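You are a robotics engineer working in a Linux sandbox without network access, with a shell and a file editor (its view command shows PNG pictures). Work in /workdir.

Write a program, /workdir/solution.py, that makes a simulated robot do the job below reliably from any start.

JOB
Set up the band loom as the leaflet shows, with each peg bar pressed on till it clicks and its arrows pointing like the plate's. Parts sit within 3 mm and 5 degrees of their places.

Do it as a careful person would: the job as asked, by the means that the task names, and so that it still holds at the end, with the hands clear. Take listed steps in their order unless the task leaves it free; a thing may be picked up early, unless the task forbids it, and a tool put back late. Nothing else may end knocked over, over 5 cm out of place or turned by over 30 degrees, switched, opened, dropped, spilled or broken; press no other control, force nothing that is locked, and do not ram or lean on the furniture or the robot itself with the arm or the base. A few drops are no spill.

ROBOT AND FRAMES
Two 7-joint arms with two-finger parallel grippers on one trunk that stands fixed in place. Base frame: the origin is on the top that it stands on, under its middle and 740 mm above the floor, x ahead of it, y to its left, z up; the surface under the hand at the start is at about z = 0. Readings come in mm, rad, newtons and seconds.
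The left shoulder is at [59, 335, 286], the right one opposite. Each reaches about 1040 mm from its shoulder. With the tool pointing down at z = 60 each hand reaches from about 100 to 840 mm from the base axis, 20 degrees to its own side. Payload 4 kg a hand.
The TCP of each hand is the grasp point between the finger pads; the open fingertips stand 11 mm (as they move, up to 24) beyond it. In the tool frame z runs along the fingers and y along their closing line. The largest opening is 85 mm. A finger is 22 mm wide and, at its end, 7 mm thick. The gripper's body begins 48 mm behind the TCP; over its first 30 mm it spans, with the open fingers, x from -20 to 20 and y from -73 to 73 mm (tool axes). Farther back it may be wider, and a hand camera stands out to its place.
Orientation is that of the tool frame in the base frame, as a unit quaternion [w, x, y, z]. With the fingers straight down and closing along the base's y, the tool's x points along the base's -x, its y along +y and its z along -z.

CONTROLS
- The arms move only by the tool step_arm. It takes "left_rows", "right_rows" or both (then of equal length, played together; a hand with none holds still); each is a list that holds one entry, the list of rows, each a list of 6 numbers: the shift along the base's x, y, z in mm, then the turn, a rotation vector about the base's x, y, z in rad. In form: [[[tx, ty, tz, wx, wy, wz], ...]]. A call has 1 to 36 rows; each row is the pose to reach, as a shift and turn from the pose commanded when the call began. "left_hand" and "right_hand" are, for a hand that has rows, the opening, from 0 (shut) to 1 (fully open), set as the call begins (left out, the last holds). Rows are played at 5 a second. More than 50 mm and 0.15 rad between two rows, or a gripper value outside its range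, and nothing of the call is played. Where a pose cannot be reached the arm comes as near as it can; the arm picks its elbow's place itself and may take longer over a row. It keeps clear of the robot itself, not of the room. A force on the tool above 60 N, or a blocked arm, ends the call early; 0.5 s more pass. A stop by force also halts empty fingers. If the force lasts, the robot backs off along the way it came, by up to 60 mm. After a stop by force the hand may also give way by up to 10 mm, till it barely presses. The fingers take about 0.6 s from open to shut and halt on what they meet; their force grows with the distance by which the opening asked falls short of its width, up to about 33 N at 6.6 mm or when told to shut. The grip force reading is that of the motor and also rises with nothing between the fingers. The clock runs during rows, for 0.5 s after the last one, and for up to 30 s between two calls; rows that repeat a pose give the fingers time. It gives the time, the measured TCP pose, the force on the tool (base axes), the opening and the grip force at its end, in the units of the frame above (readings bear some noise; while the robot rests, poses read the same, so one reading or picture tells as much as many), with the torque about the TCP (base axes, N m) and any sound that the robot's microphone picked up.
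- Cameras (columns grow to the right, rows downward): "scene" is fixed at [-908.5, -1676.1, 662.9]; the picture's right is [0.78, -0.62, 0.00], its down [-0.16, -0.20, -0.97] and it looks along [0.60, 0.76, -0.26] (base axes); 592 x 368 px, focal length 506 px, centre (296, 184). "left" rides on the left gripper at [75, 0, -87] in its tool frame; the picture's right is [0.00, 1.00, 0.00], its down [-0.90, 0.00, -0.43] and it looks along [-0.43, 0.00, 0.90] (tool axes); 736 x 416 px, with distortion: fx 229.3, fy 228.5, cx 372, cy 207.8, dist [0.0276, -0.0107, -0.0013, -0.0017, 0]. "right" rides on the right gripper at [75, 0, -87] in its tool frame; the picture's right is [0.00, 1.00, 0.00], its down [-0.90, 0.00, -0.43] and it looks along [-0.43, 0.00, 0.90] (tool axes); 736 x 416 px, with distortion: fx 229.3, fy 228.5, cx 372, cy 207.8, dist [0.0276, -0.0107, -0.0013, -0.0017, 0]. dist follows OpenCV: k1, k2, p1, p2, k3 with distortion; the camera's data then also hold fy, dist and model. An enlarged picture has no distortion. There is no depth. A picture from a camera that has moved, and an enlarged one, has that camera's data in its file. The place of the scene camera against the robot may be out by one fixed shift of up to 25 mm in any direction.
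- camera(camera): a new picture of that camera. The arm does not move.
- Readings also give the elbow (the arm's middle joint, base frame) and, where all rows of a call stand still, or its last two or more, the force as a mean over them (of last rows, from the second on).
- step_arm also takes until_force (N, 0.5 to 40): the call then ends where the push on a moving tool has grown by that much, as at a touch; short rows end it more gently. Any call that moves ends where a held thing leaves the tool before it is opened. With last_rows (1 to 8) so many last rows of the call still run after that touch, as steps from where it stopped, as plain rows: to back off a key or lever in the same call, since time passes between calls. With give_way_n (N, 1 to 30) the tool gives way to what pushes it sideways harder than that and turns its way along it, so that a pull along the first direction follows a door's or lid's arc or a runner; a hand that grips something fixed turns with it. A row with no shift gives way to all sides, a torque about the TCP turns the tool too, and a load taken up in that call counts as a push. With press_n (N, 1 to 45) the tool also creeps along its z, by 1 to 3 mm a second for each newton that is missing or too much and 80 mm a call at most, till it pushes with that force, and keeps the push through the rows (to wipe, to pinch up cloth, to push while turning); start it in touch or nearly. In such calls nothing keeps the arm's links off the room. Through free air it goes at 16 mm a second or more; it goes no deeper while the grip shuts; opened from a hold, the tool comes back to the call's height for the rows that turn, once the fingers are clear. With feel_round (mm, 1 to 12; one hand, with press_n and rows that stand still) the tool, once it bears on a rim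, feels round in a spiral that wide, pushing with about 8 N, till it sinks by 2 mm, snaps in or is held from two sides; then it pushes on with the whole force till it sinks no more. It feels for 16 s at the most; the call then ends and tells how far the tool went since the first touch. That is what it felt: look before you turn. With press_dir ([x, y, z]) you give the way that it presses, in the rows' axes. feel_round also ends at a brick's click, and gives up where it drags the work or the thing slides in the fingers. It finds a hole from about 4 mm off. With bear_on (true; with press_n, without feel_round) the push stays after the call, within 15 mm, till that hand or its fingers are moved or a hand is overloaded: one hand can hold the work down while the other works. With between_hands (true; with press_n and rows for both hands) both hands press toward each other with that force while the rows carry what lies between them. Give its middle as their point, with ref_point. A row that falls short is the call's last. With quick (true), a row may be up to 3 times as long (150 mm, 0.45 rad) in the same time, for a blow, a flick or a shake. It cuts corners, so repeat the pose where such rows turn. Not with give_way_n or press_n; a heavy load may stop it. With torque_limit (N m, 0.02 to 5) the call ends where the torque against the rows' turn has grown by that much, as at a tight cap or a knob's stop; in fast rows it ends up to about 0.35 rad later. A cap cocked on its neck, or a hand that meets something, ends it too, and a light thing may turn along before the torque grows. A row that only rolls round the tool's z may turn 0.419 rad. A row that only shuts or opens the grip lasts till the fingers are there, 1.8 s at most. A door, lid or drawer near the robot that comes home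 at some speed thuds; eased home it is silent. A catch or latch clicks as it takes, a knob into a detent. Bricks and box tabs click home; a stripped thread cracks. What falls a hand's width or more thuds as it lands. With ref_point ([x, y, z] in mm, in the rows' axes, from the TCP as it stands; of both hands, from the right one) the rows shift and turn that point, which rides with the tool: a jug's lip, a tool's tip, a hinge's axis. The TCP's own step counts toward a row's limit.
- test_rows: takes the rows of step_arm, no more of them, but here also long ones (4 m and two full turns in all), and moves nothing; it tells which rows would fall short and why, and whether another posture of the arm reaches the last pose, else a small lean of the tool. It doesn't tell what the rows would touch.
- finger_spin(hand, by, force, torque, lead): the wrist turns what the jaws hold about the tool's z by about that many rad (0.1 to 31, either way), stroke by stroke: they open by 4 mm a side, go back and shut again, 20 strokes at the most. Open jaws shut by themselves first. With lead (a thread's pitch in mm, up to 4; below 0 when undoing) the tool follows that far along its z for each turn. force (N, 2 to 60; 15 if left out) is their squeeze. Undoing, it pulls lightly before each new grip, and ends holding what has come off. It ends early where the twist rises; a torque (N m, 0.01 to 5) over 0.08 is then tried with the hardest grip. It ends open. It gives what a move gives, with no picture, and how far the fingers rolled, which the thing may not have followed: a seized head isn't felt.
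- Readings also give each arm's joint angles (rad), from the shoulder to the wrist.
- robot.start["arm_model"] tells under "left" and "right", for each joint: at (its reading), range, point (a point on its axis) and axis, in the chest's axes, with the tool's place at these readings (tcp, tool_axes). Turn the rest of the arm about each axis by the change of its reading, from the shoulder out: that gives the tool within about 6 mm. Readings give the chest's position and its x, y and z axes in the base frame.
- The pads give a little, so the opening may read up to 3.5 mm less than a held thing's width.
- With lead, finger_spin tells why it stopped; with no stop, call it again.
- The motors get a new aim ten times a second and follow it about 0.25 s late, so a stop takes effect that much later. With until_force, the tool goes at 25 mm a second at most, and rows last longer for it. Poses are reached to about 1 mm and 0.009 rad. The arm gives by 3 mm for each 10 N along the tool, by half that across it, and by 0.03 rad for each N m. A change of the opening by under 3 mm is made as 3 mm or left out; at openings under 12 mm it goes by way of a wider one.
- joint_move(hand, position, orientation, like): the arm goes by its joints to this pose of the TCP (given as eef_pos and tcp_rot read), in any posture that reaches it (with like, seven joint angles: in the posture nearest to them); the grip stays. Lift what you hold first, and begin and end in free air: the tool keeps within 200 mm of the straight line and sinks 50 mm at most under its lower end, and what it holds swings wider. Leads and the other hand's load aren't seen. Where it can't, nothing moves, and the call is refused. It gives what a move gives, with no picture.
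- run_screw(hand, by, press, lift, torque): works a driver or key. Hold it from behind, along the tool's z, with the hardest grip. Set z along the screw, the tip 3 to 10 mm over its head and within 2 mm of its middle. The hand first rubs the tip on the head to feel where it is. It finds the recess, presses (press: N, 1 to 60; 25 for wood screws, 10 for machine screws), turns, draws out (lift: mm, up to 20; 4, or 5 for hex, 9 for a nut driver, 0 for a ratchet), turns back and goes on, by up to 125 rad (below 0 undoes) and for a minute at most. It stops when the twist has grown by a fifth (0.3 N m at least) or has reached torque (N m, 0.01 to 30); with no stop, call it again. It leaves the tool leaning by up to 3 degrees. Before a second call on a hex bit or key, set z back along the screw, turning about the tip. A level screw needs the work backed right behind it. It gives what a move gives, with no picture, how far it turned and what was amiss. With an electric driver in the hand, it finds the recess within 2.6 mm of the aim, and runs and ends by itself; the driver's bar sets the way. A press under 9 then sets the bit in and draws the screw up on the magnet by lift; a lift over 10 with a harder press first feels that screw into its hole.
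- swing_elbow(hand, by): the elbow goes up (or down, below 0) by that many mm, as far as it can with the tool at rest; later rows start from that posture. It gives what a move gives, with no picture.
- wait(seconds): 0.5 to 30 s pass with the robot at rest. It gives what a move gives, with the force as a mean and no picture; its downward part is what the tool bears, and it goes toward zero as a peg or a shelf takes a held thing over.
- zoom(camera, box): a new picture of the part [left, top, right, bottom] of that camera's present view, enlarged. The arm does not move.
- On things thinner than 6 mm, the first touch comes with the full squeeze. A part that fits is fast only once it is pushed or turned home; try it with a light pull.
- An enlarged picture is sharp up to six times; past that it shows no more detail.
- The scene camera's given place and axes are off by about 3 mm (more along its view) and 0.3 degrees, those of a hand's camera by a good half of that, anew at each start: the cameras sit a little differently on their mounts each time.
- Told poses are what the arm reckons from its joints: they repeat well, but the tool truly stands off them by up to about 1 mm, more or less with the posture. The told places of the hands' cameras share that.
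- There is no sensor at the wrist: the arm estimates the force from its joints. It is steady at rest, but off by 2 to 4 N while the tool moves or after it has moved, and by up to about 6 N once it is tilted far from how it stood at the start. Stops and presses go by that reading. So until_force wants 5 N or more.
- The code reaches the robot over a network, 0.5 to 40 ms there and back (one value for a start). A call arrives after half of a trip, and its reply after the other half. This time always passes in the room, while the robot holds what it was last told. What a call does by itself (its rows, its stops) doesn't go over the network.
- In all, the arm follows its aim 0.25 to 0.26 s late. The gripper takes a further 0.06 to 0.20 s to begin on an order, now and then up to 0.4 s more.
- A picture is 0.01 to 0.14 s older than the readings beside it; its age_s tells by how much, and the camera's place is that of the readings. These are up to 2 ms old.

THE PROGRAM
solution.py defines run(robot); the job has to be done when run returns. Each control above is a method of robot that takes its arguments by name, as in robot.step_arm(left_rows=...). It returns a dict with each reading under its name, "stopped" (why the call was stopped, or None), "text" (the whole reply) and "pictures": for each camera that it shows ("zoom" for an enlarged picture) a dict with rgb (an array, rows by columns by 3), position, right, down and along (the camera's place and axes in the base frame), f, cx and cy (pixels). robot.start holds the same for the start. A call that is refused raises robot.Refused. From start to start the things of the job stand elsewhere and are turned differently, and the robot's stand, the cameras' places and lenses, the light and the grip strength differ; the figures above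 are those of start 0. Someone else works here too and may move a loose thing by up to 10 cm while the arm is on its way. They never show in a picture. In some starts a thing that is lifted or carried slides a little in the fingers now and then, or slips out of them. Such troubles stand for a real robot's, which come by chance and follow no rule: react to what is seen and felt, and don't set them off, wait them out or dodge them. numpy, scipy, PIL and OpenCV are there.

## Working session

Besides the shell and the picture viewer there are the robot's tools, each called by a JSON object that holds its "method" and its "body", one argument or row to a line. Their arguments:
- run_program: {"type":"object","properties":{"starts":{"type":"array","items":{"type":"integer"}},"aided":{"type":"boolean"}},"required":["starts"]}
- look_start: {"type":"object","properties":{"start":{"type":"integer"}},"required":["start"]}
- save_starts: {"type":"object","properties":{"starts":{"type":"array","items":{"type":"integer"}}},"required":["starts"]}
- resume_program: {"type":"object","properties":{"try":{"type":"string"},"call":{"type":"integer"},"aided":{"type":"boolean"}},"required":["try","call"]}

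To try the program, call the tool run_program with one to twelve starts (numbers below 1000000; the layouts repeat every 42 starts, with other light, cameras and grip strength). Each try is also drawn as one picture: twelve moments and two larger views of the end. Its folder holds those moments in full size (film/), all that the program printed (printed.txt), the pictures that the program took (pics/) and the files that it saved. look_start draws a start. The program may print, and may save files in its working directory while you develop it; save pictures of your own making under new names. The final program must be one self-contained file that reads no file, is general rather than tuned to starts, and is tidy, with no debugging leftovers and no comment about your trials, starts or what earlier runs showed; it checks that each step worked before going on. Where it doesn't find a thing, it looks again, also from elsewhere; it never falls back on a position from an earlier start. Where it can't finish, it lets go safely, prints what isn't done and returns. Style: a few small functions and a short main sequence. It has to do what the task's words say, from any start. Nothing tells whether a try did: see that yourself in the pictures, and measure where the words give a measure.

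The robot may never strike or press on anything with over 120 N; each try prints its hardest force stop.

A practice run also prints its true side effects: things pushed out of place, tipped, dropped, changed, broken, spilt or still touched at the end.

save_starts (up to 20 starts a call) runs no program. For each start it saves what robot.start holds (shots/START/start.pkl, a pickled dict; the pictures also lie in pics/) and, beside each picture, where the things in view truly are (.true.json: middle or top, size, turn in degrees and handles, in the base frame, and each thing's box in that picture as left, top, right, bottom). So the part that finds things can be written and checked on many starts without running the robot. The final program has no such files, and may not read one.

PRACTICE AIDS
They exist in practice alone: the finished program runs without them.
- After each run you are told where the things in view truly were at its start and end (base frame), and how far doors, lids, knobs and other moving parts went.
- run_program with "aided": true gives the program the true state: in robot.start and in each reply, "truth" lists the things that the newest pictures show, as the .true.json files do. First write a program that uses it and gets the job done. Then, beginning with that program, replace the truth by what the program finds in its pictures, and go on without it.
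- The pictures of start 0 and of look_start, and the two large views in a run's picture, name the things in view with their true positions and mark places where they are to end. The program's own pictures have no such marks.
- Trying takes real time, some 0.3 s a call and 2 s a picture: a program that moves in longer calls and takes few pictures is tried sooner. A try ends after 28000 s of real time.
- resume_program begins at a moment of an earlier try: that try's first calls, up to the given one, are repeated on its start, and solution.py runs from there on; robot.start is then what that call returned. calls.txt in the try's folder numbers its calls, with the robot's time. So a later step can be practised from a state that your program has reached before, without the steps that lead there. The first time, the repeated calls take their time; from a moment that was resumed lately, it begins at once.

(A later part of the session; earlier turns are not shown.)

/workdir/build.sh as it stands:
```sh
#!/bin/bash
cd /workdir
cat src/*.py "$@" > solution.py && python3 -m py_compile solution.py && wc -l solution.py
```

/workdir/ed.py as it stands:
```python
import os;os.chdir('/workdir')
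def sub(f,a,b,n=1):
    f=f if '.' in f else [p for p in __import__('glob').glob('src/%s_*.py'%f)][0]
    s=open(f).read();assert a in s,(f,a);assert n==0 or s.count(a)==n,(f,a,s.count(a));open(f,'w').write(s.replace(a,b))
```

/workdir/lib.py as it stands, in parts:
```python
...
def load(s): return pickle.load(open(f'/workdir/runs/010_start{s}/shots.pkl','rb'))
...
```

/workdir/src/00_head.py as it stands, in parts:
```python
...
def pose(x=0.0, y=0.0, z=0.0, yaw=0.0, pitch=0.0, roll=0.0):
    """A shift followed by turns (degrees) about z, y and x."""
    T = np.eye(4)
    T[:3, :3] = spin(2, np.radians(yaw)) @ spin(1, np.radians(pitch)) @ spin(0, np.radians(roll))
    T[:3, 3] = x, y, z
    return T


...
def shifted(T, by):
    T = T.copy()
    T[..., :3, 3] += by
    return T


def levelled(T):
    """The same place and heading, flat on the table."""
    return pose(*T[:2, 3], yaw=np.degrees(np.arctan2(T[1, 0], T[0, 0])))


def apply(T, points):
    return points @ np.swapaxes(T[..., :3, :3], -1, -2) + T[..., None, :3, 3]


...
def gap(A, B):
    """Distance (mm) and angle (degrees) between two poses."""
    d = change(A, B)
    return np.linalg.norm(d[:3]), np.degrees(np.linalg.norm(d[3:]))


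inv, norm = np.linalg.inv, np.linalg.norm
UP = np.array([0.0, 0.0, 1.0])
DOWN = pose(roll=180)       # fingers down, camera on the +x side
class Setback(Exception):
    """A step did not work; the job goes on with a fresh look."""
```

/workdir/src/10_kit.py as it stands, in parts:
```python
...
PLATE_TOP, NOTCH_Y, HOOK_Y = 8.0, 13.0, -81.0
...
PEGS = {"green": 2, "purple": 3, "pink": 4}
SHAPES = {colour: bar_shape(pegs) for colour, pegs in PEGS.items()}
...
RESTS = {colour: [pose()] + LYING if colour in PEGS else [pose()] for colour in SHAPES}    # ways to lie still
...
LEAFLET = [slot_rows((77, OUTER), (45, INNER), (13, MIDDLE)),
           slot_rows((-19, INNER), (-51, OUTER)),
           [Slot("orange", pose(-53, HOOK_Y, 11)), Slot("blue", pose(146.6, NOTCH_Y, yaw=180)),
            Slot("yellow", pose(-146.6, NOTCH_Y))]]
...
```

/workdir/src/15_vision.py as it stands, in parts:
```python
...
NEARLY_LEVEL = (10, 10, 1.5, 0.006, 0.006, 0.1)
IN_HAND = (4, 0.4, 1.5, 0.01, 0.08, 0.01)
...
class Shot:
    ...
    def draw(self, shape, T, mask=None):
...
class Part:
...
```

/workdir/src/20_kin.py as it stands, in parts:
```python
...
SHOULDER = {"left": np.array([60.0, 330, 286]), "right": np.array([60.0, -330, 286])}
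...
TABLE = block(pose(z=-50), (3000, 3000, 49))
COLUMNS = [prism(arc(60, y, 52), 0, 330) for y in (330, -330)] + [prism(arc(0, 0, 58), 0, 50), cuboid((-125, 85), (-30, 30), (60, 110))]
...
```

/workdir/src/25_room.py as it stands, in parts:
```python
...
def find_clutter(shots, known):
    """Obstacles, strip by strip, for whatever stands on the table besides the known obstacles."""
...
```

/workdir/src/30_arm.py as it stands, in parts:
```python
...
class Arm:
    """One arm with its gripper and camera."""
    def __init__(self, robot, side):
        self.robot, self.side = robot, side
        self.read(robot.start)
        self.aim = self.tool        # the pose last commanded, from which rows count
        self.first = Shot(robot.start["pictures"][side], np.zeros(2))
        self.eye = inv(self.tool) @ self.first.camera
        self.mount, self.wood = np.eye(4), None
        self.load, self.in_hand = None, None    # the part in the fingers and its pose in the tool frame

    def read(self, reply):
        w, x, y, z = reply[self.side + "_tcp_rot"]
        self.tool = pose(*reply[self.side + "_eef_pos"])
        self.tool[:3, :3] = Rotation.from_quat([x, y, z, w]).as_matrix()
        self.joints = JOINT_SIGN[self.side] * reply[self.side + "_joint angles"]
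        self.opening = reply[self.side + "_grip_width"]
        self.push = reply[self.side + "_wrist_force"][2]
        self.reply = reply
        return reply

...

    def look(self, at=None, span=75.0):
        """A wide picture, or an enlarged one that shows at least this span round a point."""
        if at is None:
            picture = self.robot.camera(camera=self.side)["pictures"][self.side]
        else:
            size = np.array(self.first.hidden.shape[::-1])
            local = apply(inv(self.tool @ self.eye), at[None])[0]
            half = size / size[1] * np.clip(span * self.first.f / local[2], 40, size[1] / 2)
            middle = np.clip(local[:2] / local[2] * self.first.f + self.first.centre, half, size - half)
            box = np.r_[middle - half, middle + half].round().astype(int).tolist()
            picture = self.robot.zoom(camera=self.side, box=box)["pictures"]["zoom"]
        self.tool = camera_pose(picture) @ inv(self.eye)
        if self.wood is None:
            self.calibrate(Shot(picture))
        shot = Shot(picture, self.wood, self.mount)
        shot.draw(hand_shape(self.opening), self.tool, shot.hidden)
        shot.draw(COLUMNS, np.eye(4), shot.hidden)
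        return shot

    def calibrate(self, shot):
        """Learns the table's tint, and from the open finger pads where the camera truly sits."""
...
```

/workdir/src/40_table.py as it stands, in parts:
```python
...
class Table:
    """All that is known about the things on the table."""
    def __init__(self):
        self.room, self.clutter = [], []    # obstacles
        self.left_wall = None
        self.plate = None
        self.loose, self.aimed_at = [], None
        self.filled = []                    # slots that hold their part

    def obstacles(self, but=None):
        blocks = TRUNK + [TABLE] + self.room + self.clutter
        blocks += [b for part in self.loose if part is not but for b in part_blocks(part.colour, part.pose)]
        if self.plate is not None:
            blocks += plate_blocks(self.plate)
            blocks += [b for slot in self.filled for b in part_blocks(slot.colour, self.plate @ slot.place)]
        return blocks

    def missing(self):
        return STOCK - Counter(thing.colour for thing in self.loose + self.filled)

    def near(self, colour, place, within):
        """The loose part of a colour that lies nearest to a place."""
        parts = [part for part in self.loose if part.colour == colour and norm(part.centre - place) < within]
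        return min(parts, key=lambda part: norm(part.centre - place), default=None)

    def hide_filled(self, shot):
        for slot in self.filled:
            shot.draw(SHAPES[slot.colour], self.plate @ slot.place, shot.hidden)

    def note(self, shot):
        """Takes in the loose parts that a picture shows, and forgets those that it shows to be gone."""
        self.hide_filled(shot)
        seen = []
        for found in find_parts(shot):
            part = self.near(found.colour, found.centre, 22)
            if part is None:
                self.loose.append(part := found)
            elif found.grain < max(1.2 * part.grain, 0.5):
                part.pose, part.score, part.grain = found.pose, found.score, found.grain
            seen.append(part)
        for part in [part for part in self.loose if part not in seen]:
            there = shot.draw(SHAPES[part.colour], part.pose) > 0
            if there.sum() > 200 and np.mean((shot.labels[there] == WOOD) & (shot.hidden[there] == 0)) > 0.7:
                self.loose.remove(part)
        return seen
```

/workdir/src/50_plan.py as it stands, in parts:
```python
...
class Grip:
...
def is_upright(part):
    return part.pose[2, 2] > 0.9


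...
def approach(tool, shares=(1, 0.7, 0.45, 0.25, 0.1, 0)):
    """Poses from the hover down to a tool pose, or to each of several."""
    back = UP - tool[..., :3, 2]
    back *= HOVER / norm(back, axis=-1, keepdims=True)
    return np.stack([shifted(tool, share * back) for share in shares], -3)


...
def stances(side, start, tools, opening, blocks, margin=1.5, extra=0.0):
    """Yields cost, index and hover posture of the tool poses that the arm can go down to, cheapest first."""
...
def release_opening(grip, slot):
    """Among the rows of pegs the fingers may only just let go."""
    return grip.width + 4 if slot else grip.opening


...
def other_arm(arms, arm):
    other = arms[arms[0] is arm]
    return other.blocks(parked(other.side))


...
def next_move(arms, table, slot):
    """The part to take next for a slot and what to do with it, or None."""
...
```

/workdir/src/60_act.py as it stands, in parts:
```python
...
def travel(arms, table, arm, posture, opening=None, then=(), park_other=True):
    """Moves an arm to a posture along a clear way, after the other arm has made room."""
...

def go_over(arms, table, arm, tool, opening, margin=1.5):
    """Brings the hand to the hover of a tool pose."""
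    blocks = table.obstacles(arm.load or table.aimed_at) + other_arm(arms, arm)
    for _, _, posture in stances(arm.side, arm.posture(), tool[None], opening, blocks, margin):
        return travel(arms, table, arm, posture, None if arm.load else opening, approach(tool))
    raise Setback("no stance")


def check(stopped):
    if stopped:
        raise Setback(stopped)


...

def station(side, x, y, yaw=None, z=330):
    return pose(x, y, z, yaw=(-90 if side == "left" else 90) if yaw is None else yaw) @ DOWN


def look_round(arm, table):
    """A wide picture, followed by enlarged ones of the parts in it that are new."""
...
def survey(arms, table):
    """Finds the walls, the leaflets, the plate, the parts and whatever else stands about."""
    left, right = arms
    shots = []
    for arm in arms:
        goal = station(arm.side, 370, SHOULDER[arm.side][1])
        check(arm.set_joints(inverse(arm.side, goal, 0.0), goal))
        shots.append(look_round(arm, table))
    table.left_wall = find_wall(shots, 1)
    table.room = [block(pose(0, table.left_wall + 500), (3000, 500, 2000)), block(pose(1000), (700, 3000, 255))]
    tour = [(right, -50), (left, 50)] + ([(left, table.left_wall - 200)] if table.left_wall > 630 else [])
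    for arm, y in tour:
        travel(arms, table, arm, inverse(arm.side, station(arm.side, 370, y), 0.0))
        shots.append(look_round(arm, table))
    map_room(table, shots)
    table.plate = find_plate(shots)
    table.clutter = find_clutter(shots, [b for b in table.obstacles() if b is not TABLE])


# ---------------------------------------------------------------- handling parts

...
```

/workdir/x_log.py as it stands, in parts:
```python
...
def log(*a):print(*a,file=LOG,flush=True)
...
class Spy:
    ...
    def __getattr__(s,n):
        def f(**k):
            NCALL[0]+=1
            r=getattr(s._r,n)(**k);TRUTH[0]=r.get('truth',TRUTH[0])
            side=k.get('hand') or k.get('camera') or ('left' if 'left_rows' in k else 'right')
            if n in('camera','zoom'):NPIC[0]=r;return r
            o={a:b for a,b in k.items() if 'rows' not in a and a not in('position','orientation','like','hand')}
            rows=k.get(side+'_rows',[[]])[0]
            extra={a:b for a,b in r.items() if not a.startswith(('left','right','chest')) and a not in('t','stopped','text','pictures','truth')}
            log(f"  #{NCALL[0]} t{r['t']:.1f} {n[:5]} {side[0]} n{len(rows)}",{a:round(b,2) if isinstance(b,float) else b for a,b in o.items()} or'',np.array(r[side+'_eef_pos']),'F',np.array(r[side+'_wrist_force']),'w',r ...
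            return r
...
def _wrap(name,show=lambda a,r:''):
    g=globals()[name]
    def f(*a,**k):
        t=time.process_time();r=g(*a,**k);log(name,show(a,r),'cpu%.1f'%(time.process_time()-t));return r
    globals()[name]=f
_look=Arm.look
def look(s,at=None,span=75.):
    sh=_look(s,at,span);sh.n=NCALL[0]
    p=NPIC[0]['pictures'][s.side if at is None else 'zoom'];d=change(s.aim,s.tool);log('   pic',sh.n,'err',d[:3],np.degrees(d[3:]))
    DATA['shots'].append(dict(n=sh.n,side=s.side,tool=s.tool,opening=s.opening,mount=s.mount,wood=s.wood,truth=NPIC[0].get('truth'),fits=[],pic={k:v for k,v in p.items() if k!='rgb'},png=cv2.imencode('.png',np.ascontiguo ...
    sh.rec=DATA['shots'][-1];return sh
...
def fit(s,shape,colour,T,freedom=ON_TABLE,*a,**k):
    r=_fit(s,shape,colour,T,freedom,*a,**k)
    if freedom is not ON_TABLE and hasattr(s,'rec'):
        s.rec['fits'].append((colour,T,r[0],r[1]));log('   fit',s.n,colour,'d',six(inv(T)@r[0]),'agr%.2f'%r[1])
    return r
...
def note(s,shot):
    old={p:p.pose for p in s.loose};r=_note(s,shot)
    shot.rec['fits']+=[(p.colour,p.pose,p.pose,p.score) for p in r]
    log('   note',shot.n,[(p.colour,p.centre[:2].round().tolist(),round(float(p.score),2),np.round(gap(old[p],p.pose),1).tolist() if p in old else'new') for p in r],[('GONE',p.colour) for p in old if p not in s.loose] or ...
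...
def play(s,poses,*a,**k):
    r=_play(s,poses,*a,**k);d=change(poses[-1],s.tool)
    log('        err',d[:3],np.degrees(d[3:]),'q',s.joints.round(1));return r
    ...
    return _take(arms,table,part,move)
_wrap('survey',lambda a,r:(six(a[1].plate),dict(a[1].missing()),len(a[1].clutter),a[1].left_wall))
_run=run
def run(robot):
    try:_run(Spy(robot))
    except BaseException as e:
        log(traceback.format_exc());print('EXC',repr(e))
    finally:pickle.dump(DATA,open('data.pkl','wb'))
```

```bash
cd /workdir
python3 - <<'E'
from ed import *
sub('10','pose(-53, HOOK_Y, 11)','pose(-53, HOOK_Y, 12)')
sub('30','''        self.push = reply[self.side + "_wrist_force"][2]
        self.reply = reply
''','''        self.clicks += "snap" in reply.get("heard", "")
        self.reply = reply
''')
sub('30','''        self.robot, self.side = robot, side
''','''        self.robot, self.side, self.clicks = robot, side, 0
''')
sub('30','''    def look(self, at=None, span=75.0):''','''    def look(self, at=None, span=75.0, hide_load=True):''')
sub('30','''        shot.draw(COLUMNS, np.eye(4), shot.hidden)
''','''        shot.draw(COLUMNS, np.eye(4), shot.hidden)
        if self.load and hide_load:
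            shot.draw(SHAPES[self.load.colour], self.tool @ self.in_hand, shot.hidden)
''')
sub('x_log.py',"def look(s,at=None,span=75.):\n    sh=_look(s,at,span)","def look(s,at=None,*a,**k):\n    sh=_look(s,at,*a,**k)")
sub('x_log.py',"if not a.startswith(('left','right','chest'))","if not a.startswith(('left','right','chest','stopped'))")
s=open('src/60_act.py').read()
a,b=s.index('def go_over('),s.index('def check(')
s=s[:a]+'''def go_over(arms, table, choice, tools, opening, margin=1.5, but=None):
    """Brings one of a choice of arms to the hover of one of the tool poses, and tells which arm."""
    options = [(cost, k, posture, arm) for arm in choice for cost, k, posture in itertools.islice(
        stances(arm.side, arm.posture(), np.array(tools), opening, table.obstacles(but) + other_arm(arms, arm), margin), 1)]
    if not options:
        raise Setback("out of reach")
    _, k, posture, arm = min(options, key=lambda option: option[0])
    travel(arms, table, arm, posture, None if arm.load else opening, approach(tools[k]))
    return arm


'''+s[b:]
a=s.index('# ---------------------------------------------------------------- handling parts')
s=s[:a]+'''def search(arms, table, near):
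    """Looks from ever more places, the nearest first, till all parts are found."""
    places = [(x, table.plate[1, 3] + y) for x in (200, 420) for y in (-400, -130, 130, 400)]
    places = [near[:2]] + sorted(places, key=lambda place: norm(place - near[:2]))
    for yaws, (x, y) in itertools.product([(180, 135, -135, 90, -90), (0, 45, -45)], places):
        if not table.missing():
            return
        try:
            tools = [station(np.clip(x, 200, 480), min(y, table.left_wall - 130), yaw, z) for yaw in yaws for z in (150, 220)]
            look_round(go_over(arms, table, arms, tools, 85), table)
        except Setback:
            continue


# ---------------------------------------------------------------- handling parts

def take(arms, table, part, move):
    """Looks at a part from close by, grips it and lifts it; not if it lies otherwise than was thought."""
    arm, grip, expected = move.arm, move.grip, part.pose
    go_over(arms, table, [arm], [expected @ grip.tool], grip.opening, but=part)
    part.grain = np.inf
    if part not in table.note(arm.look(part.centre)):
        table.lose(part)
        look_round(arm, table)
        return False
    if not is_upright(part) and gap(part.pose, expected)[1] > 160:
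        part.pose = part.pose @ pose(yaw=180)
    far, turn = gap(part.pose, expected)
    if far > 8 or turn > 12:
        return False
    line = list(approach(part.pose @ grip.tool))
    check(arm.play(line[:4]))
    stopped = arm.line(line[-1], step=5, until_force=10) or arm.grip(0)
    if stopped or abs(arm.opening - grip.width) > 3:
        part.failed.append(line[-1])
        let_go(arm, grip.opening)
        raise Setback("the grip missed")
    arm.load, arm.in_hand = part, inv(grip.tool)
    check(arm.play(line[::-1]))
    return True


def see_load(arm):
    """Measures how the part sits in the fingers."""
    colour = arm.load.colour
    shot = arm.look(Part(colour, arm.tool @ arm.in_hand).centre, 55, hide_load=False)
    T, agreed = shot.fit(SHAPES[colour], colour, arm.tool @ arm.in_hand, IN_HAND, (24, 12, 6, 4), arm.tool[:3, :3])
    if agreed < 0.4:
        raise Setback("the part has slid in the fingers")
    arm.in_hand = inv(arm.tool) @ T


def let_go(arm, opening):
    """Opens the fingers and draws the hand back."""
    arm.load = None
    arm.grip(opening)
    check(arm.play(list(approach(arm.aim)[::-1])))


def put_down(arms, table, move):
    """Sets the held part down on a free spot."""
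    arm, part = move.arm, move.arm.load
    line = list(approach(move.release @ move.grip.tool))
    go_over(arms, table, [arm], line[-1:], move.grip.opening, but=part)
    check(arm.play(line[:4]))
    arm.line(line[-1], step=5, until_force=8)
    check(arm.opening < 3 and "the part has slipped out")
    part.pose = move.rest
    let_go(arm, move.grip.opening)


def see_plate(arm, table):
    """The plate's pose as this camera sees it."""
    shot = arm.look()
    table.hide_filled(shot)
    T, agreed = shot.fit(SHAPES["plate"], "plate", table.plate, NEARLY_LEVEL, (12, 8, 5, 3, 3))
    if agreed < 0.5:
        raise Setback("the plate is not seen")
    table.plate = levelled(T)
    return T


def press_home(arm, goal):
    """Lowers the held part and pushes it in, feeling round if it catches; tells whether it is home."""
    is_bar, clicks = arm.load.colour in PEGS, arm.clicks
    force = 30 if is_bar else 10

    def is_home():
        return arm.clicks > clicks if is_bar else arm.tool[2, 3] < goal[2, 3] + 3

    arm.line(goal, step=3, until_force=8)
    if arm.tool[2, 3] > goal[2, 3] + 14:
        return False
    arm.play([arm.aim] * 5, press_n=force)
    if not is_home():
        arm.play([arm.aim] * 5, press_n=force + 8, feel_round=3)
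    return is_home()


def seat(arms, table, move):
    """Brings the held part to its slot and presses it home."""
    arm, part, slot = move.arm, move.arm.load, move.slot
    opening = release_opening(move.grip, slot)
    go_over(arms, table, [arm], [move.release @ move.grip.tool], opening, 0.0, part)
    for _ in range(3):
        for height in (30, 18):
            see_load(arm)
            goal = see_plate(arm, table) @ slot.place @ inv(arm.in_hand)
            check(arm.play([shifted(goal, z * UP) for z in (arm.tool[2, 3] - goal[2, 3], height, height)]))
        if press_home(arm, goal):
            table.loose.remove(part)
            table.filled.append(slot)
            let_go(arm, opening)
            arm.look(apply(table.plate, slot.place[None, :3, 3])[0])
            return
        check(arm.line(shifted(goal, 45 * UP), step=15))
    raise Setback("the part does not go in")


def set_aside(arms, table, arm):
    """Frees a hand: puts down what it holds, or notes that it has lost it."""
    part = arm.load
    part.pose = arm.tool @ arm.in_hand
    if arm.opening < 3:
        table.lose(part)
        arm.load = None
        return
    grip = Grip(inv(arm.in_hand), arm.opening, min(arm.opening + 12, 85))
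    rest = max(RESTS[part.colour], key=lambda T: T[2, :3] @ part.pose[2, :3])
    raise NotImplementedError


def advance(arms, table, slot):
    """Makes one move toward filling a slot."""
    for arm in arms:
        if arm.load:
            set_aside(arms, table, arm)
    if table.lost_at is not None:
        near, table.lost_at = table.lost_at, None
        search(arms, table, near)
    found = next_move(arms, table, slot)
    if found is None:
        raise Setback("no plan")
    part, move = found
    if take(arms, table, part, move):
        (seat if move.slot else put_down)(arms, table, move)
'''
s=s.replace('''def station(side, x, y, yaw=None, z=330):
    return pose(x, y, z, yaw=(-90 if side == "left" else 90) if yaw is None else yaw) @ DOWN
''','''def station(x, y, yaw, z=330):
    return pose(x, y, z, yaw=yaw) @ DOWN
''')
s=s.replace('station(arm.side, 370, SHOULDER[arm.side][1])','station(370, SHOULDER[arm.side][1], -90 if arm is left else 90)')
s=s.replace('station(arm.side, 370, y)','station(370, y, -90 if arm is left else 90)')
s=s.replace('''    table.clutter = find_clutter(shots, [b for b in table.obstacles() if b is not TABLE])
''','''    search(arms, table, table.plate[:3, 3])
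    table.clutter = find_clutter(shots, [b for b in table.obstacles() if b is not TABLE])
''')
open('src/60_act.py','w').write(s)
sub('40','self.loose, self.aimed_at = [], None','self.loose = []\n        self.lost_at = None                 # where a part was last known that has to be searched for')
sub('40','''    def hide_filled(''','''    def lose(self, part):
        self.lost_at = part.centre
        self.loose = [other for other in self.loose if other is not part]

    def hide_filled(''')
sub('40','self.loose.remove(part)','self.lose(part)')
open('src/70_main.py','w').write('''

def run(robot):
    arms, table = [Arm(robot, "left"), Arm(robot, "right")], Table()
    survey(arms, table)
    for slot in itertools.chain(*LEAFLET):
        for _ in range(12):
            if slot in table.filled:
                break
            try:
                advance(arms, table, slot)
            except Setback as setback:
                if str(setback) == "no plan":
                    break
''')
sub('x_log.py',"_wrap('survey'","""_advance=advance
def advance(*a):
    try:return _advance(*a)
    except Setback as e:log('!! SETBACK',str(e)[:100],[f.name for f in traceback.extract_tb(e.__traceback__)][2:]);raise
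_search=search
def search(arms,table,near):
    m=table.missing()
    if m:log('!! SEARCH',dict(m),near.round())
    _search(arms,table,near)
    if m:log('!! SEARCH end',dict(table.missing()))
_wrap('survey'""")
E
./build.sh x_log.py
```

```text
1430 solution.py
```

{"method": "run_program", "body": {
  "starts": [0,1,2,3,4,5],
  "aided": true
}}

```text
start 0: the program ran to its end; ended at 275 s after 201 calls; force stops 0; side effects: bl bar is still touched; picture: runs/017_start0/film.png
truly, at the start (base frame, mm): loom plate middle [344.0, -35.0, 11.0], turned -99.0 degrees; band cup middle [124.0, 135.0, 13.0], turned -111.0 degrees; band cup middle [208.0, -369.0, 13.0], turned -110.0 degrees; short peg bar middle [591.0, -290.0, 8.0], turned -10.0 degrees; long peg bar middle [424.0, -303.0, 8.0], turned -92.0 degrees; short peg bar middle [291.0, -341.0, 8.0], turned -112.0 degrees; medium peg bar middle [363.0, -276.0, 8.0], turned -116.0 degrees; medium peg bar middle [202.0, 429.0, 8.0], turned -13.0 degrees; long peg bar middle [236.0, -241.0, 8.0], turned -99.0 degrees; short peg bar middle [484.0, -333.0, 8.0], turned -79.0 degrees; long peg bar middle [518.0, 372.0, 8.0], turned -104.0 degrees; medium peg bar middle [305.0, 355.0, 8.0], turned 77.0 degrees; medium peg bar middle [415.0, 373.0, 8.0], turned -77.0 degrees; medium peg bar middle [95.0, 11.0, 8.0], turned -97.0 degrees; short peg bar middle [418.0, 272.0, 8.0], turned 92.0 degrees; long peg bar middle [304.0, 276.0, 8.0], turned 165.0 degrees
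truly, at the end (base frame, mm): loom plate middle [342.0, -35.0, 11.0], turned -100.0 degrees; band cup middle [124.0, 135.0, 13.0], turned -111.0 degrees; band cup middle [208.0, -369.0, 13.0], turned -110.0 degrees; band hook middle [162.0, -101.0, 7.0], turned 50.0 degrees; short peg bar middle [591.0, -290.0, 8.0], turned -10.0 degrees; long peg bar middle [424.0, -303.0, 8.0], turned -92.0 degrees; short peg bar middle [408.0, -107.0, 22.0], turned -100.0 degrees; medium peg bar middle [386.0, -43.0, 22.0], turned -100.0 degrees; medium peg bar middle [396.0, 17.0, 22.0], turned -100.0 degrees; long peg bar middle [418.0, -48.0, 22.0], turned -99.0 degrees; short peg bar middle [484.0, -333.0, 8.0], turned -79.0 degrees; medium peg bar middle [376.0, -104.0, 72.0], turned -90.0 degrees; medium peg bar middle [415.0, 373.0, 8.0], turned -77.0 degrees; medium peg bar middle [95.0, 11.0, 8.0], turned -97.0 degrees; long peg bar middle [304.0, 276.0, 8.0], turned 165.0 degrees; short peg bar middle [428.0, 11.0, 22.0], turned -100.0 degrees
EXC NotImplementedError()

start 1: the program ran to its end; ended at 244 s after 186 calls; force stops 0; side effects: bl bar is still touched; picture: runs/017_start1/film.png
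truly, at the start (base frame, mm): loom plate middle [396.0, 132.0, 11.0], turned -88.0 degrees; band cup middle [372.0, 508.0, 13.0], turned 58.0 degrees; band cup middle [566.0, -147.0, 13.0], turned 79.0 degrees; band hook middle [120.0, 220.0, 7.0], turned 140.0 degrees; short peg bar middle [269.0, -53.0, 8.0], turned 155.0 degrees; long peg bar middle [350.0, -58.0, 8.0], turned 70.0 degrees; short peg bar middle [118.0, -16.0, 8.0], turned -120.0 degrees; medium peg bar middle [245.0, -238.0, 8.0], turned 132.0 degrees; medium peg bar middle [331.0, -205.0, 8.0], turned -141.0 degrees; medium peg bar middle [285.0, 399.0, 8.0], turned 77.0 degrees; long peg bar middle [257.0, -128.0, 8.0], turned 72.0 degrees; short peg bar middle [469.0, -41.0, 8.0], turned -119.0 degrees; long peg bar middle [133.0, 76.0, 8.0], turned 138.0 degrees; medium peg bar middle [190.0, 521.0, 8.0], turned -1.0 degrees; medium peg bar middle [387.0, 387.0, 8.0], turned 107.0 degrees; short peg bar middle [194.0, 340.0, 8.0], turned -89.0 degrees
truly, at the end (base frame, mm): loom plate middle [395.0, 133.0, 11.0], turned -87.0 degrees; band cup middle [372.0, 508.0, 13.0], turned 58.0 degrees; band cup middle [566.0, -147.0, 13.0], turned 79.0 degrees; band hook middle [120.0, 220.0, 7.0], turned 140.0 degrees; short peg bar middle [474.0, 76.0, 22.0], turned -87.0 degrees; long peg bar middle [350.0, -58.0, 8.0], turned 70.0 degrees; short peg bar middle [118.0, -16.0, 8.0], turned -120.0 degrees; medium peg bar middle [245.0, -238.0, 8.0], turned 132.0 degrees; medium peg bar middle [331.0, -205.0, 8.0], turned -141.0 degrees; medium peg bar middle [438.0, 135.0, 52.0], turned -88.0 degrees; long peg bar middle [257.0, -128.0, 8.0], turned 72.0 degrees; long peg bar middle [133.0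, 76.0, 8.0], turned 138.0 degrees; medium peg bar middle [190.0, 521.0, 8.0], turned -1.0 degrees; medium peg bar middle [101.0, 422.0, 8.0], turned 56.0 degrees; medium peg bar middle [437.0, 195.0, 22.0], turned -87.0 degrees; short peg bar middle [194.0, 340.0, 8.0], turned -89.0 degrees
EXC Refused('row 1 steps farther than a row can; nothing moved')

start 2: the program ran to its end; ended at 788 s after 547 calls; force stops 0; side effects: none; picture: runs/017_start2/film.png
truly, at the start (base frame, mm): loom plate middle [275.0, 100.0, 11.0], turned -90.0 degrees; band cup middle [224.0, 340.0, 13.0], turned 12.0 degrees; band cup middle [443.0, -231.0, 13.0], turned 55.0 degrees; band hook middle [139.0, -39.0, 7.0], turned 89.0 degrees; short peg bar middle [391.0, -87.0, 8.0], turned 142.0 degrees; long peg bar middle [201.0, -143.0, 8.0], turned 69.0 degrees; short peg bar middle [353.0, -199.0, 8.0], turned -2.0 degrees; medium peg bar middle [265.0, -74.0, 8.0], turned -102.0 degrees; medium peg bar middle [96.0, 75.0, 8.0], turned 161.0 degrees; medium peg bar middle [11.0, 165.0, 8.0], turned -160.0 degrees; long peg bar middle [209.0, -237.0, 8.0], turned -148.0 degrees; short peg bar middle [327.0, -268.0, 8.0], turned 38.0 degrees; long peg bar middle [317.0, 298.0, 8.0], turned -80.0 degrees; medium peg bar middle [156.0, 545.0, 8.0], turned -136.0 degrees; medium peg bar middle [510.0, 374.0, 8.0], turned -38.0 degrees; short peg bar middle [97.0, 141.0, 8.0], turned 138.0 degrees
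truly, at the end (base frame, mm): loom plate middle [269.0, 97.0, 11.0], turned -90.0 degrees; band cup middle [282.0, 238.0, 13.0], turned 90.0 degrees; band cup middle [281.0, -46.0, 13.0], turned -90.0 degrees; band hook middle [188.0, 124.0, 19.0], turned -90.0 degrees; short peg bar middle [345.0, 36.0, 22.0], turned -90.0 degrees; long peg bar middle [282.0, 157.0, 22.0], turned -90.0 degrees; short peg bar middle [282.0, 97.0, 22.0], turned -90.0 degrees; medium peg bar middle [314.0, 156.0, 22.0], turned -90.0 degrees; medium peg bar middle [314.0, 96.0, 22.0], turned -90.0 degrees; medium peg bar middle [250.0, 157.0, 22.0], turned -90.0 degrees; long peg bar middle [281.0, 37.0, 22.0], turned -90.0 degrees; short peg bar middle [218.0, 157.0, 22.0], turned -90.0 degrees; long peg bar middle [346.0, 96.0, 22.0], turned -90.0 degrees; medium peg bar middle [313.0, 36.0, 22.0], turned -90.0 degrees; medium peg bar middle [250.0, 97.0, 22.0], turned -90.0 degrees; short peg bar middle [346.0, 156.0, 22.0], turned -90.0 degrees

start 3: the program ran to its end; ended at 826 s after 573 calls; force stops 0; side effects: none; picture: runs/017_start3/film.png
truly, at the start (base frame, mm): loom plate middle [359.0, -121.0, 11.0], turned -91.0 degrees; band cup middle [423.0, 63.0, 13.0], turned -70.0 degrees; band cup middle [569.0, -391.0, 13.0], turned -23.0 degrees; band hook middle [240.0, 108.0, 7.0], turned 175.0 degrees; short peg bar middle [300.0, -383.0, 8.0], turned 85.0 degrees; long peg bar middle [295.0, -286.0, 8.0], turned -6.0 degrees; short peg bar middle [218.0, -130.0, 8.0], turned -89.0 degrees; medium peg bar middle [366.0, -350.0, 8.0], turned -139.0 degrees; medium peg bar middle [265.0, -484.0, 8.0], turned 59.0 degrees; short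 peg bar middle [201.0, -291.0, 8.0], turned 4.0 degrees; long peg bar middle [375.0, 342.0, 8.0], turned -121.0 degrees; medium peg bar middle [288.0, 290.0, 8.0], turned 1.0 degrees; medium peg bar middle [124.0, -75.0, 8.0], turned 21.0 degrees; medium peg bar middle [161.0, -5.0, 8.0], turned 25.0 degrees; long peg bar middle [276.0, 197.0, 8.0], turned 24.0 degrees; short peg bar middle [487.0, 172.0, 8.0], turned 12.0 degrees
truly, at the end (base frame, mm): loom plate middle [357.0, -120.0, 11.0], turned -92.0 degrees; band cup middle [376.0, 21.0, 13.0], turned 87.0 degrees; band cup middle [364.0, -262.0, 13.0], turned -93.0 degrees; band hook middle [278.0, -92.0, 19.0], turned -92.0 degrees; short peg bar middle [370.0, -120.0, 22.0], turned -92.0 degrees; long peg bar middle [434.0, -123.0, 22.0], turned -92.0 degrees; short peg bar middle [436.0, -63.0, 22.0], turned -92.0 degrees; medium peg bar middle [404.0, -61.0, 22.0], turned -92.0 degrees; medium peg bar middle [338.0, -119.0, 22.0], turned -92.0 degrees; medium peg bar middle [336.0, -179.0, 22.0], turned -92.0 degrees; long peg bar middle [372.0, -60.0, 22.0], turned -92.0 degrees; short peg bar middle [432.0, -182.0, 22.0], turned -92.0 degrees; long peg bar middle [306.0, -118.0, 22.0], turned -92.0 degrees; medium peg bar middle [340.0, -59.0, 22.0], turned -92.0 degrees; medium peg bar middle [400.0, -181.0, 22.0], turned -92.0 degrees; medium peg bar middle [402.0, -121.0, 22.0], turned -92.0 degrees

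start 4: the program ran to its end; ended at 730 s after 453 calls; force stops 0; side effects: none; picture: runs/017_start4/film.png
truly, at the start (base frame, mm): loom plate middle [388.0, 63.0, 11.0], turned -89.0 degrees; band cup middle [330.0, 266.0, 13.0], turned 51.0 degrees; band cup middle [429.0, -331.0, 13.0], turned 142.0 degrees; band hook middle [188.0, 344.0, 7.0], turned -132.0 degrees; short peg bar middle [292.0, -322.0, 8.0], turned -28.0 degrees; long peg bar middle [152.0, -171.0, 8.0], turned 164.0 degrees; short peg bar middle [92.0, 2.0, 8.0], turned 19.0 degrees; medium peg bar middle [349.0, -129.0, 8.0], turned 77.0 degrees; medium peg bar middle [275.0, -112.0, 8.0], turned -12.0 degrees; medium peg bar middle [427.0, 326.0, 8.0], turned 90.0 degrees; long peg bar middle [268.0, -258.0, 8.0], turned -164.0 degrees; short peg bar middle [439.0, -261.0, 8.0], turned 169.0 degrees; long peg bar middle [219.0, 32.0, 8.0], turned -174.0 degrees; medium peg bar middle [330.0, 371.0, 8.0], turned -150.0 degrees; medium peg bar middle [597.0, 296.0, 8.0], turned -171.0 degrees; medium peg bar middle [340.0, 496.0, 8.0], turned 146.0 degrees
truly, at the end (base frame, mm): loom plate middle [385.0, 69.0, 11.0], turned -89.0 degrees; band cup middle [397.0, 211.0, 13.0], turned 91.0 degrees; band cup middle [401.0, -73.0, 13.0], turned -89.0 degrees; band hook middle [304.0, 93.0, 19.0], turned -89.0 degrees; short peg bar middle [292.0, -322.0, 8.0], turned -28.0 degrees; long peg bar middle [399.0, 9.0, 22.0], turned -89.0 degrees; short peg bar middle [92.0, 2.0, 8.0], turned 19.0 degrees; medium peg bar middle [430.0, 129.0, 22.0], turned -90.0 degrees; medium peg bar middle [430.0, 69.0, 22.0], turned -89.0 degrees; medium peg bar middle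 [431.0, 9.0, 22.0], turned -89.0 degrees; long peg bar middle [334.0, 68.0, 22.0], turned -89.0 degrees; short peg bar middle [439.0, -261.0, 8.0], turned 169.0 degrees; long peg bar middle [398.0, 129.0, 22.0], turned -89.0 degrees; medium peg bar middle [366.0, 69.0, 22.0], turned -89.0 degrees; medium peg bar middle [366.0, 129.0, 22.0], turned -89.0 degrees; medium peg bar middle [367.0, 9.0, 22.0], turned -89.0 degrees

start 5: the program ran to its end; ended at 389 s after 277 calls; force stops 0; side effects: none; picture: runs/017_start5/film.png
truly, at the start (base frame, mm): loom plate middle [375.0, 0.0, 11.0], turned -90.0 degrees; band cup middle [558.0, 356.0, 13.0], turned 94.0 degrees; band cup middle [331.0, -264.0, 13.0], turned -165.0 degrees; band hook middle [211.0, -194.0, 7.0], turned 94.0 degrees; short peg bar middle [216.0, -42.0, 8.0], turned -59.0 degrees; long peg bar middle [498.0, -284.0, 8.0], turned 49.0 degrees; short peg bar middle [327.0, -350.0, 8.0], turned 177.0 degrees; medium peg bar middle [402.0, -197.0, 8.0], turned 172.0 degrees; medium peg bar middle [176.0, -390.0, 8.0], turned 172.0 degrees; medium peg bar middle [585.0, 273.0, 8.0], turned 111.0 degrees; long peg bar middle [446.0, -398.0, 8.0], turned -6.0 degrees; short peg bar middle [259.0, -346.0, 8.0], turned 138.0 degrees; long peg bar middle [386.0, 226.0, 8.0], turned 164.0 degrees; medium peg bar middle [142.0, -15.0, 8.0], turned -45.0 degrees; medium peg bar middle [334.0, 430.0, 8.0], turned -39.0 degrees; medium peg bar middle [430.0, 295.0, 8.0], turned 134.0 degrees
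truly, at the end (base frame, mm): loom plate middle [375.0, -1.0, 11.0], turned -90.0 degrees; band cup middle [558.0, 356.0, 13.0], turned 94.0 degrees; band cup middle [331.0, -264.0, 13.0], turned -165.0 degrees; band hook middle [211.0, -194.0, 7.0], turned 94.0 degrees; short peg bar middle [452.0, 59.0, 22.0], turned -90.0 degrees; long peg bar middle [522.0, -291.0, 13.0], turned 17.0 degrees; short peg bar middle [452.0, -61.0, 22.0], turned -90.0 degrees; medium peg bar middle [420.0, 59.0, 22.0], turned -90.0 degrees; medium peg bar middle [176.0, -390.0, 8.0], turned 172.0 degrees; medium peg bar middle [585.0, 273.0, 8.0], turned 111.0 degrees; long peg bar middle [446.0, -398.0, 8.0], turned -6.0 degrees; short peg bar middle [388.0, -1.0, 22.0], turned -90.0 degrees; long peg bar middle [452.0, -1.0, 22.0], turned -90.0 degrees; medium peg bar middle [142.0, -15.0, 8.0], turned -45.0 degrees; medium peg bar middle [420.0, -61.0, 22.0], turned -90.0 degrees; medium peg bar middle [420.0, -1.0, 22.0], turned -90.0 degrees
EXC NotImplementedError()
```

```bash
cd /workdir && for s in 0 1 2 3 4 5; do echo "--- $s"; W=150 ./lg 017_start$s | grep '^!!\|^survey\|left the tool\|feel_round'; done
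```

```text
--- 0
survey (array([343.67, -34.44,   0.  , -99.16,  -0.  ,  -0.  ]), {}, 18, np.float64(545.0)) cpu5.4
!! SETBACK the part has slid in the fingers ['seat', 'see_load']
--- 1
survey (array([396.84, 132.41,  -0.  , -87.52,  -0.  ,   0.  ]), {}, 19, np.float64(695.0)) cpu6.3
  #67 t76.0 step_ r n5 {'press_n': 38, 'feel_round': 3} [468.7 194.6  35.6] F [-1.3 -0.6  0.5] w 16.4 35.5 stopped in row 5 (right hand): it sank and 
--- 2
survey (array([273.76,  98.94,  -0.  , -89.89,  -0.  ,   0.  ]), {}, 22, np.float64(645.0)) cpu5.6
  #103 t136.4 step_ l n19  [ 330.5 -163.5   92.9] F [0.1 1.9 1.9] w 0.0 34.1 stopped in row 17 (left hand): the held thing left the tool 
!! SETBACK stopped in row 17 (left hand): the held thing left the tool; the commanded pose is now the measured  ['put_down', 'go_over', 'travel', 'che
!! SEARCH {'green': 1} [ 315. -163.   80.]
!! SEARCH end {}
  #205 t287.5 step_ l n9  [379.8 167.7  90. ] F [0.3 1.  1.2] w 0.0 35.1 stopped in row 6 (left hand): the held thing left the tool 
!! SETBACK stopped in row 6 (left hand): the held thing left the tool; the commanded pose is now the measured o ['seat', 'go_over', 'travel', 'check']
!! SEARCH {'purple': 1} [380. 168.  75.]
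!! SEARCH end {}
!! SEARCH {'purple': 1} [509. 374.   8.]
!! SEARCH end {}
!! SETBACK no plan []
  #424 t603.5 step_ r n8  [288.6  25.2  87.8] F [-0.8  0.3  0.4] w 0.0 34.4 stopped in row 5 (right hand): the held thing left the tool 
!! SETBACK stopped in row 5 (right hand): the held thing left the tool; the commanded pose is now the measured  ['seat', 'go_over', 'travel', 'check']
!! SEARCH {'green': 1} [289.  25.  73.]
!! SEARCH end {}
!! SETBACK no plan []
--- 3
survey (array([ 358.22, -120.91,   -0.  ,  -91.1 ,    0.  ,   -0.  ]), {}, 14, np.float64(450.0)) cpu3.9
  #133 t175.9 step_ l n6  [ 204.9 -145.5   88.4] F [1.3 1.4 0. ] w 0.0 31.1 stopped in row 6 (left hand): the held thing left the tool 
!! SETBACK stopped in row 6 (left hand): the held thing left the tool; the commanded pose is now the measured o ['take', 'take', 'check']
!! SEARCH {'purple': 1} [ 205. -145.   73.]
!! SEARCH end {}
  #551 t791.2 step_ r n5 {'press_n': 18, 'feel_round': 3} [ 364.4 -266.1   29.9] F [0.6 0.4 3.5] w 54.1 38.6 stopped in row 5 (right hand): it sank an
  #570 t822.7 step_ r n5 {'press_n': 18, 'feel_round': 3} [376.2  24.   30.6] F [-1.6  0.   3.5] w 54.1 38.8 stopped in row 5 (right hand): it sank an
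--- 4
!! SEARCH {'green': 1} [388.  60.  -0.]
!! SEARCH end {}
survey (array([387.93,  60.3 ,  -0.  , -88.85,  -0.  ,   0.  ]), {}, 18, np.float64(595.0)) cpu7.5
!! SETBACK no clear way ['take', 'take', 'go_over', 'travel']
!! SETBACK no clear way ['take', 'take', 'go_over', 'travel']
!! SETBACK no clear way ['take', 'take', 'go_over', 'travel']
!! SETBACK no clear way ['take', 'take', 'go_over', 'travel']
!! SETBACK no clear way ['take', 'take', 'go_over', 'travel']
!! SETBACK no clear way ['take', 'take', 'go_over', 'travel']
!! SETBACK no clear way ['take', 'take', 'go_over', 'travel']
!! SETBACK no clear way ['take', 'take', 'go_over', 'travel']
!! SETBACK no clear way ['take', 'take', 'go_over', 'travel']
!! SETBACK no clear way ['take', 'take', 'go_over', 'travel']
!! SETBACK no clear way ['take', 'take', 'go_over', 'travel']
!! SETBACK no clear way ['take', 'take', 'go_over', 'travel']
!! SETBACK the grip missed ['take', 'take']
!! SETBACK no clear way ['take', 'take', 'go_over', 'travel']
!! SETBACK no clear way ['take', 'take', 'go_over', 'travel']
!! SETBACK no clear way ['take', 'take', 'go_over', 'travel']
!! SETBACK no clear way ['take', 'take', 'go_over', 'travel']
!! SETBACK no clear way ['take', 'take', 'go_over', 'travel']
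!! SETBACK no clear way ['take', 'take', 'go_over', 'travel']
!! SETBACK no clear way ['take', 'take', 'go_over', 'travel']
!! SETBACK no clear way ['take', 'take', 'go_over', 'travel']
!! SETBACK no clear way ['take', 'take', 'go_over', 'travel']
!! SETBACK no clear way ['take', 'take', 'go_over', 'travel']
!! SETBACK no clear way ['take', 'take', 'go_over', 'travel']
!! SETBACK no clear way ['take', 'take', 'go_over', 'travel']
  #125 t200.5 step_ l n5 {'press_n': 38, 'feel_round': 3} [429.  128.3  35.5] F [-1.3 -0.5  1.8] w 16.3 35.8 stopped in row 5 (left hand): it sank and
  #155 t243.6 step_ l n5 {'press_n': 38, 'feel_round': 3} [432.3  64.1  37.1] F [-0.9  0.8  0.7] w 16.1 35.8 stopped in row 5 (left hand): it sank and
  #185 t291.9 step_ l n5 {'press_n': 38, 'feel_round': 3} [433.8   5.   35.9] F [-1.2  0.4  0.4] w 16.1 35.9 stopped in row 5 (left hand): it sank and
!! SETBACK no clear way ['take', 'take', 'go_over', 'travel']
!! SETBACK no clear way ['take', 'take', 'go_over', 'travel']
!! SETBACK no clear way ['take', 'take', 'go_over', 'travel']
!! SETBACK no clear way ['take', 'take', 'go_over', 'travel']
!! SETBACK no clear way ['take', 'take', 'go_over', 'travel']
!! SETBACK no clear way ['take', 'take', 'go_over', 'travel']
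!! SETBACK no clear way ['take', 'take', 'go_over', 'travel']
!! SETBACK no clear way ['take', 'take', 'go_over', 'travel']
!! SETBACK no clear way ['take', 'take', 'go_over', 'travel']
!! SETBACK no clear way ['take', 'take', 'go_over', 'travel']
!! SETBACK no clear way ['take', 'take', 'go_over', 'travel']
!! SETBACK no clear way ['take', 'take', 'go_over', 'travel']
  #246 t394.4 step_ l n5 {'press_n': 38, 'feel_round': 3} [400.2   4.7  37.2] F [-1.4 -0.9  0.3] w 16.1 36.7 stopped in row 5 (left hand): it sank and
  #276 t437.5 step_ l n5 {'press_n': 38, 'feel_round': 3} [365.9 125.   36.8] F [-2.1  1.8  2. ] w 16.1 35.6 stopped in row 5 (left hand): it sank and
!! SETBACK no clear way ['take', 'take', 'go_over', 'travel']
!! SETBACK no clear way ['take', 'take', 'go_over', 'travel']
!! SETBACK no clear way ['take', 'take', 'go_over', 'travel']
!! SETBACK no clear way ['take', 'take', 'go_over', 'travel']
!! SETBACK no clear way ['take', 'take', 'go_over', 'travel']
!! SETBACK no clear way ['take', 'take', 'go_over', 'travel']
!! SETBACK no clear way ['take', 'take', 'go_over', 'travel']
!! SETBACK no clear way ['take', 'take', 'go_over', 'travel']
!! SETBACK no clear way ['take', 'take', 'go_over', 'travel']
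!! SETBACK no clear way ['take', 'take', 'go_over', 'travel']
!! SETBACK no clear way ['take', 'take', 'go_over', 'travel']
!! SETBACK no clear way ['take', 'take', 'go_over', 'travel']
  #391 t626.7 step_ l n5 {'press_n': 38, 'feel_round': 3} [332.4  65.5  35.1] F [-1.8  0.   1.5] w 16.1 35.3 stopped in row 5 (left hand): it sank and
!! SETBACK no clear way ['take', 'take', 'go_over', 'travel']
!! SETBACK no clear way ['take', 'take', 'go_over', 'travel']
!! SETBACK no clear way ['take', 'take', 'go_over', 'travel']
!! SETBACK no clear way ['take', 'take', 'go_over', 'travel']
!! SETBACK no clear way ['take', 'take', 'go_over', 'travel']
!! SETBACK no clear way ['take', 'take', 'go_over', 'travel']
!! SETBACK no clear way ['take', 'take', 'go_over', 'travel']
!! SETBACK no clear way ['take', 'take', 'go_over', 'travel']
!! SETBACK no clear way ['take', 'take', 'go_over', 'travel']
!! SETBACK no clear way ['take', 'take', 'go_over', 'travel']
!! SETBACK no clear way ['take', 'take', 'go_over', 'travel']
!! SETBACK no clear way ['take', 'take', 'go_over', 'travel']
  #450 t727.1 step_ l n5 {'press_n': 18, 'feel_round': 3} [396.  214.6  30.2] F [-1.1 -0.6  2. ] w 54.0 35.1 stopped in row 5 (left hand): it sank and
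--- 5
survey (array([374.07,  -1.96,   0.  , -89.95,  -0.  ,  -0.  ]), {}, 17, np.float64(545.0)) cpu4.4
  #56 t58.4 step_ l n5 {'press_n': 38, 'feel_round': 3} [449.2  60.4  35.6] F [-1.1  0.6  0. ] w 15.8 29.5 stopped in row 5 (left hand): it sank and b
  #90 t121.0 step_ l n5 {'press_n': 38, 'feel_round': 3} [451.8   2.8  36.2] F [ 0.5 -0.7  4.5] w 15.8 29.9 stopped in row 5 (left hand): it sank and 
  #277 t388.9 step_ r n21  [ 532.6 -314.7  148.7] F [-1.4  0.8  1.4] w 27.7 1.5 stopped in row 4 (right hand): the held thing left the tool 
!! SETBACK stopped in row 4 (right hand): the held thing left the tool; the commanded pose is now the measured  ['put_down', 'go_over', 'travel', 'che
```

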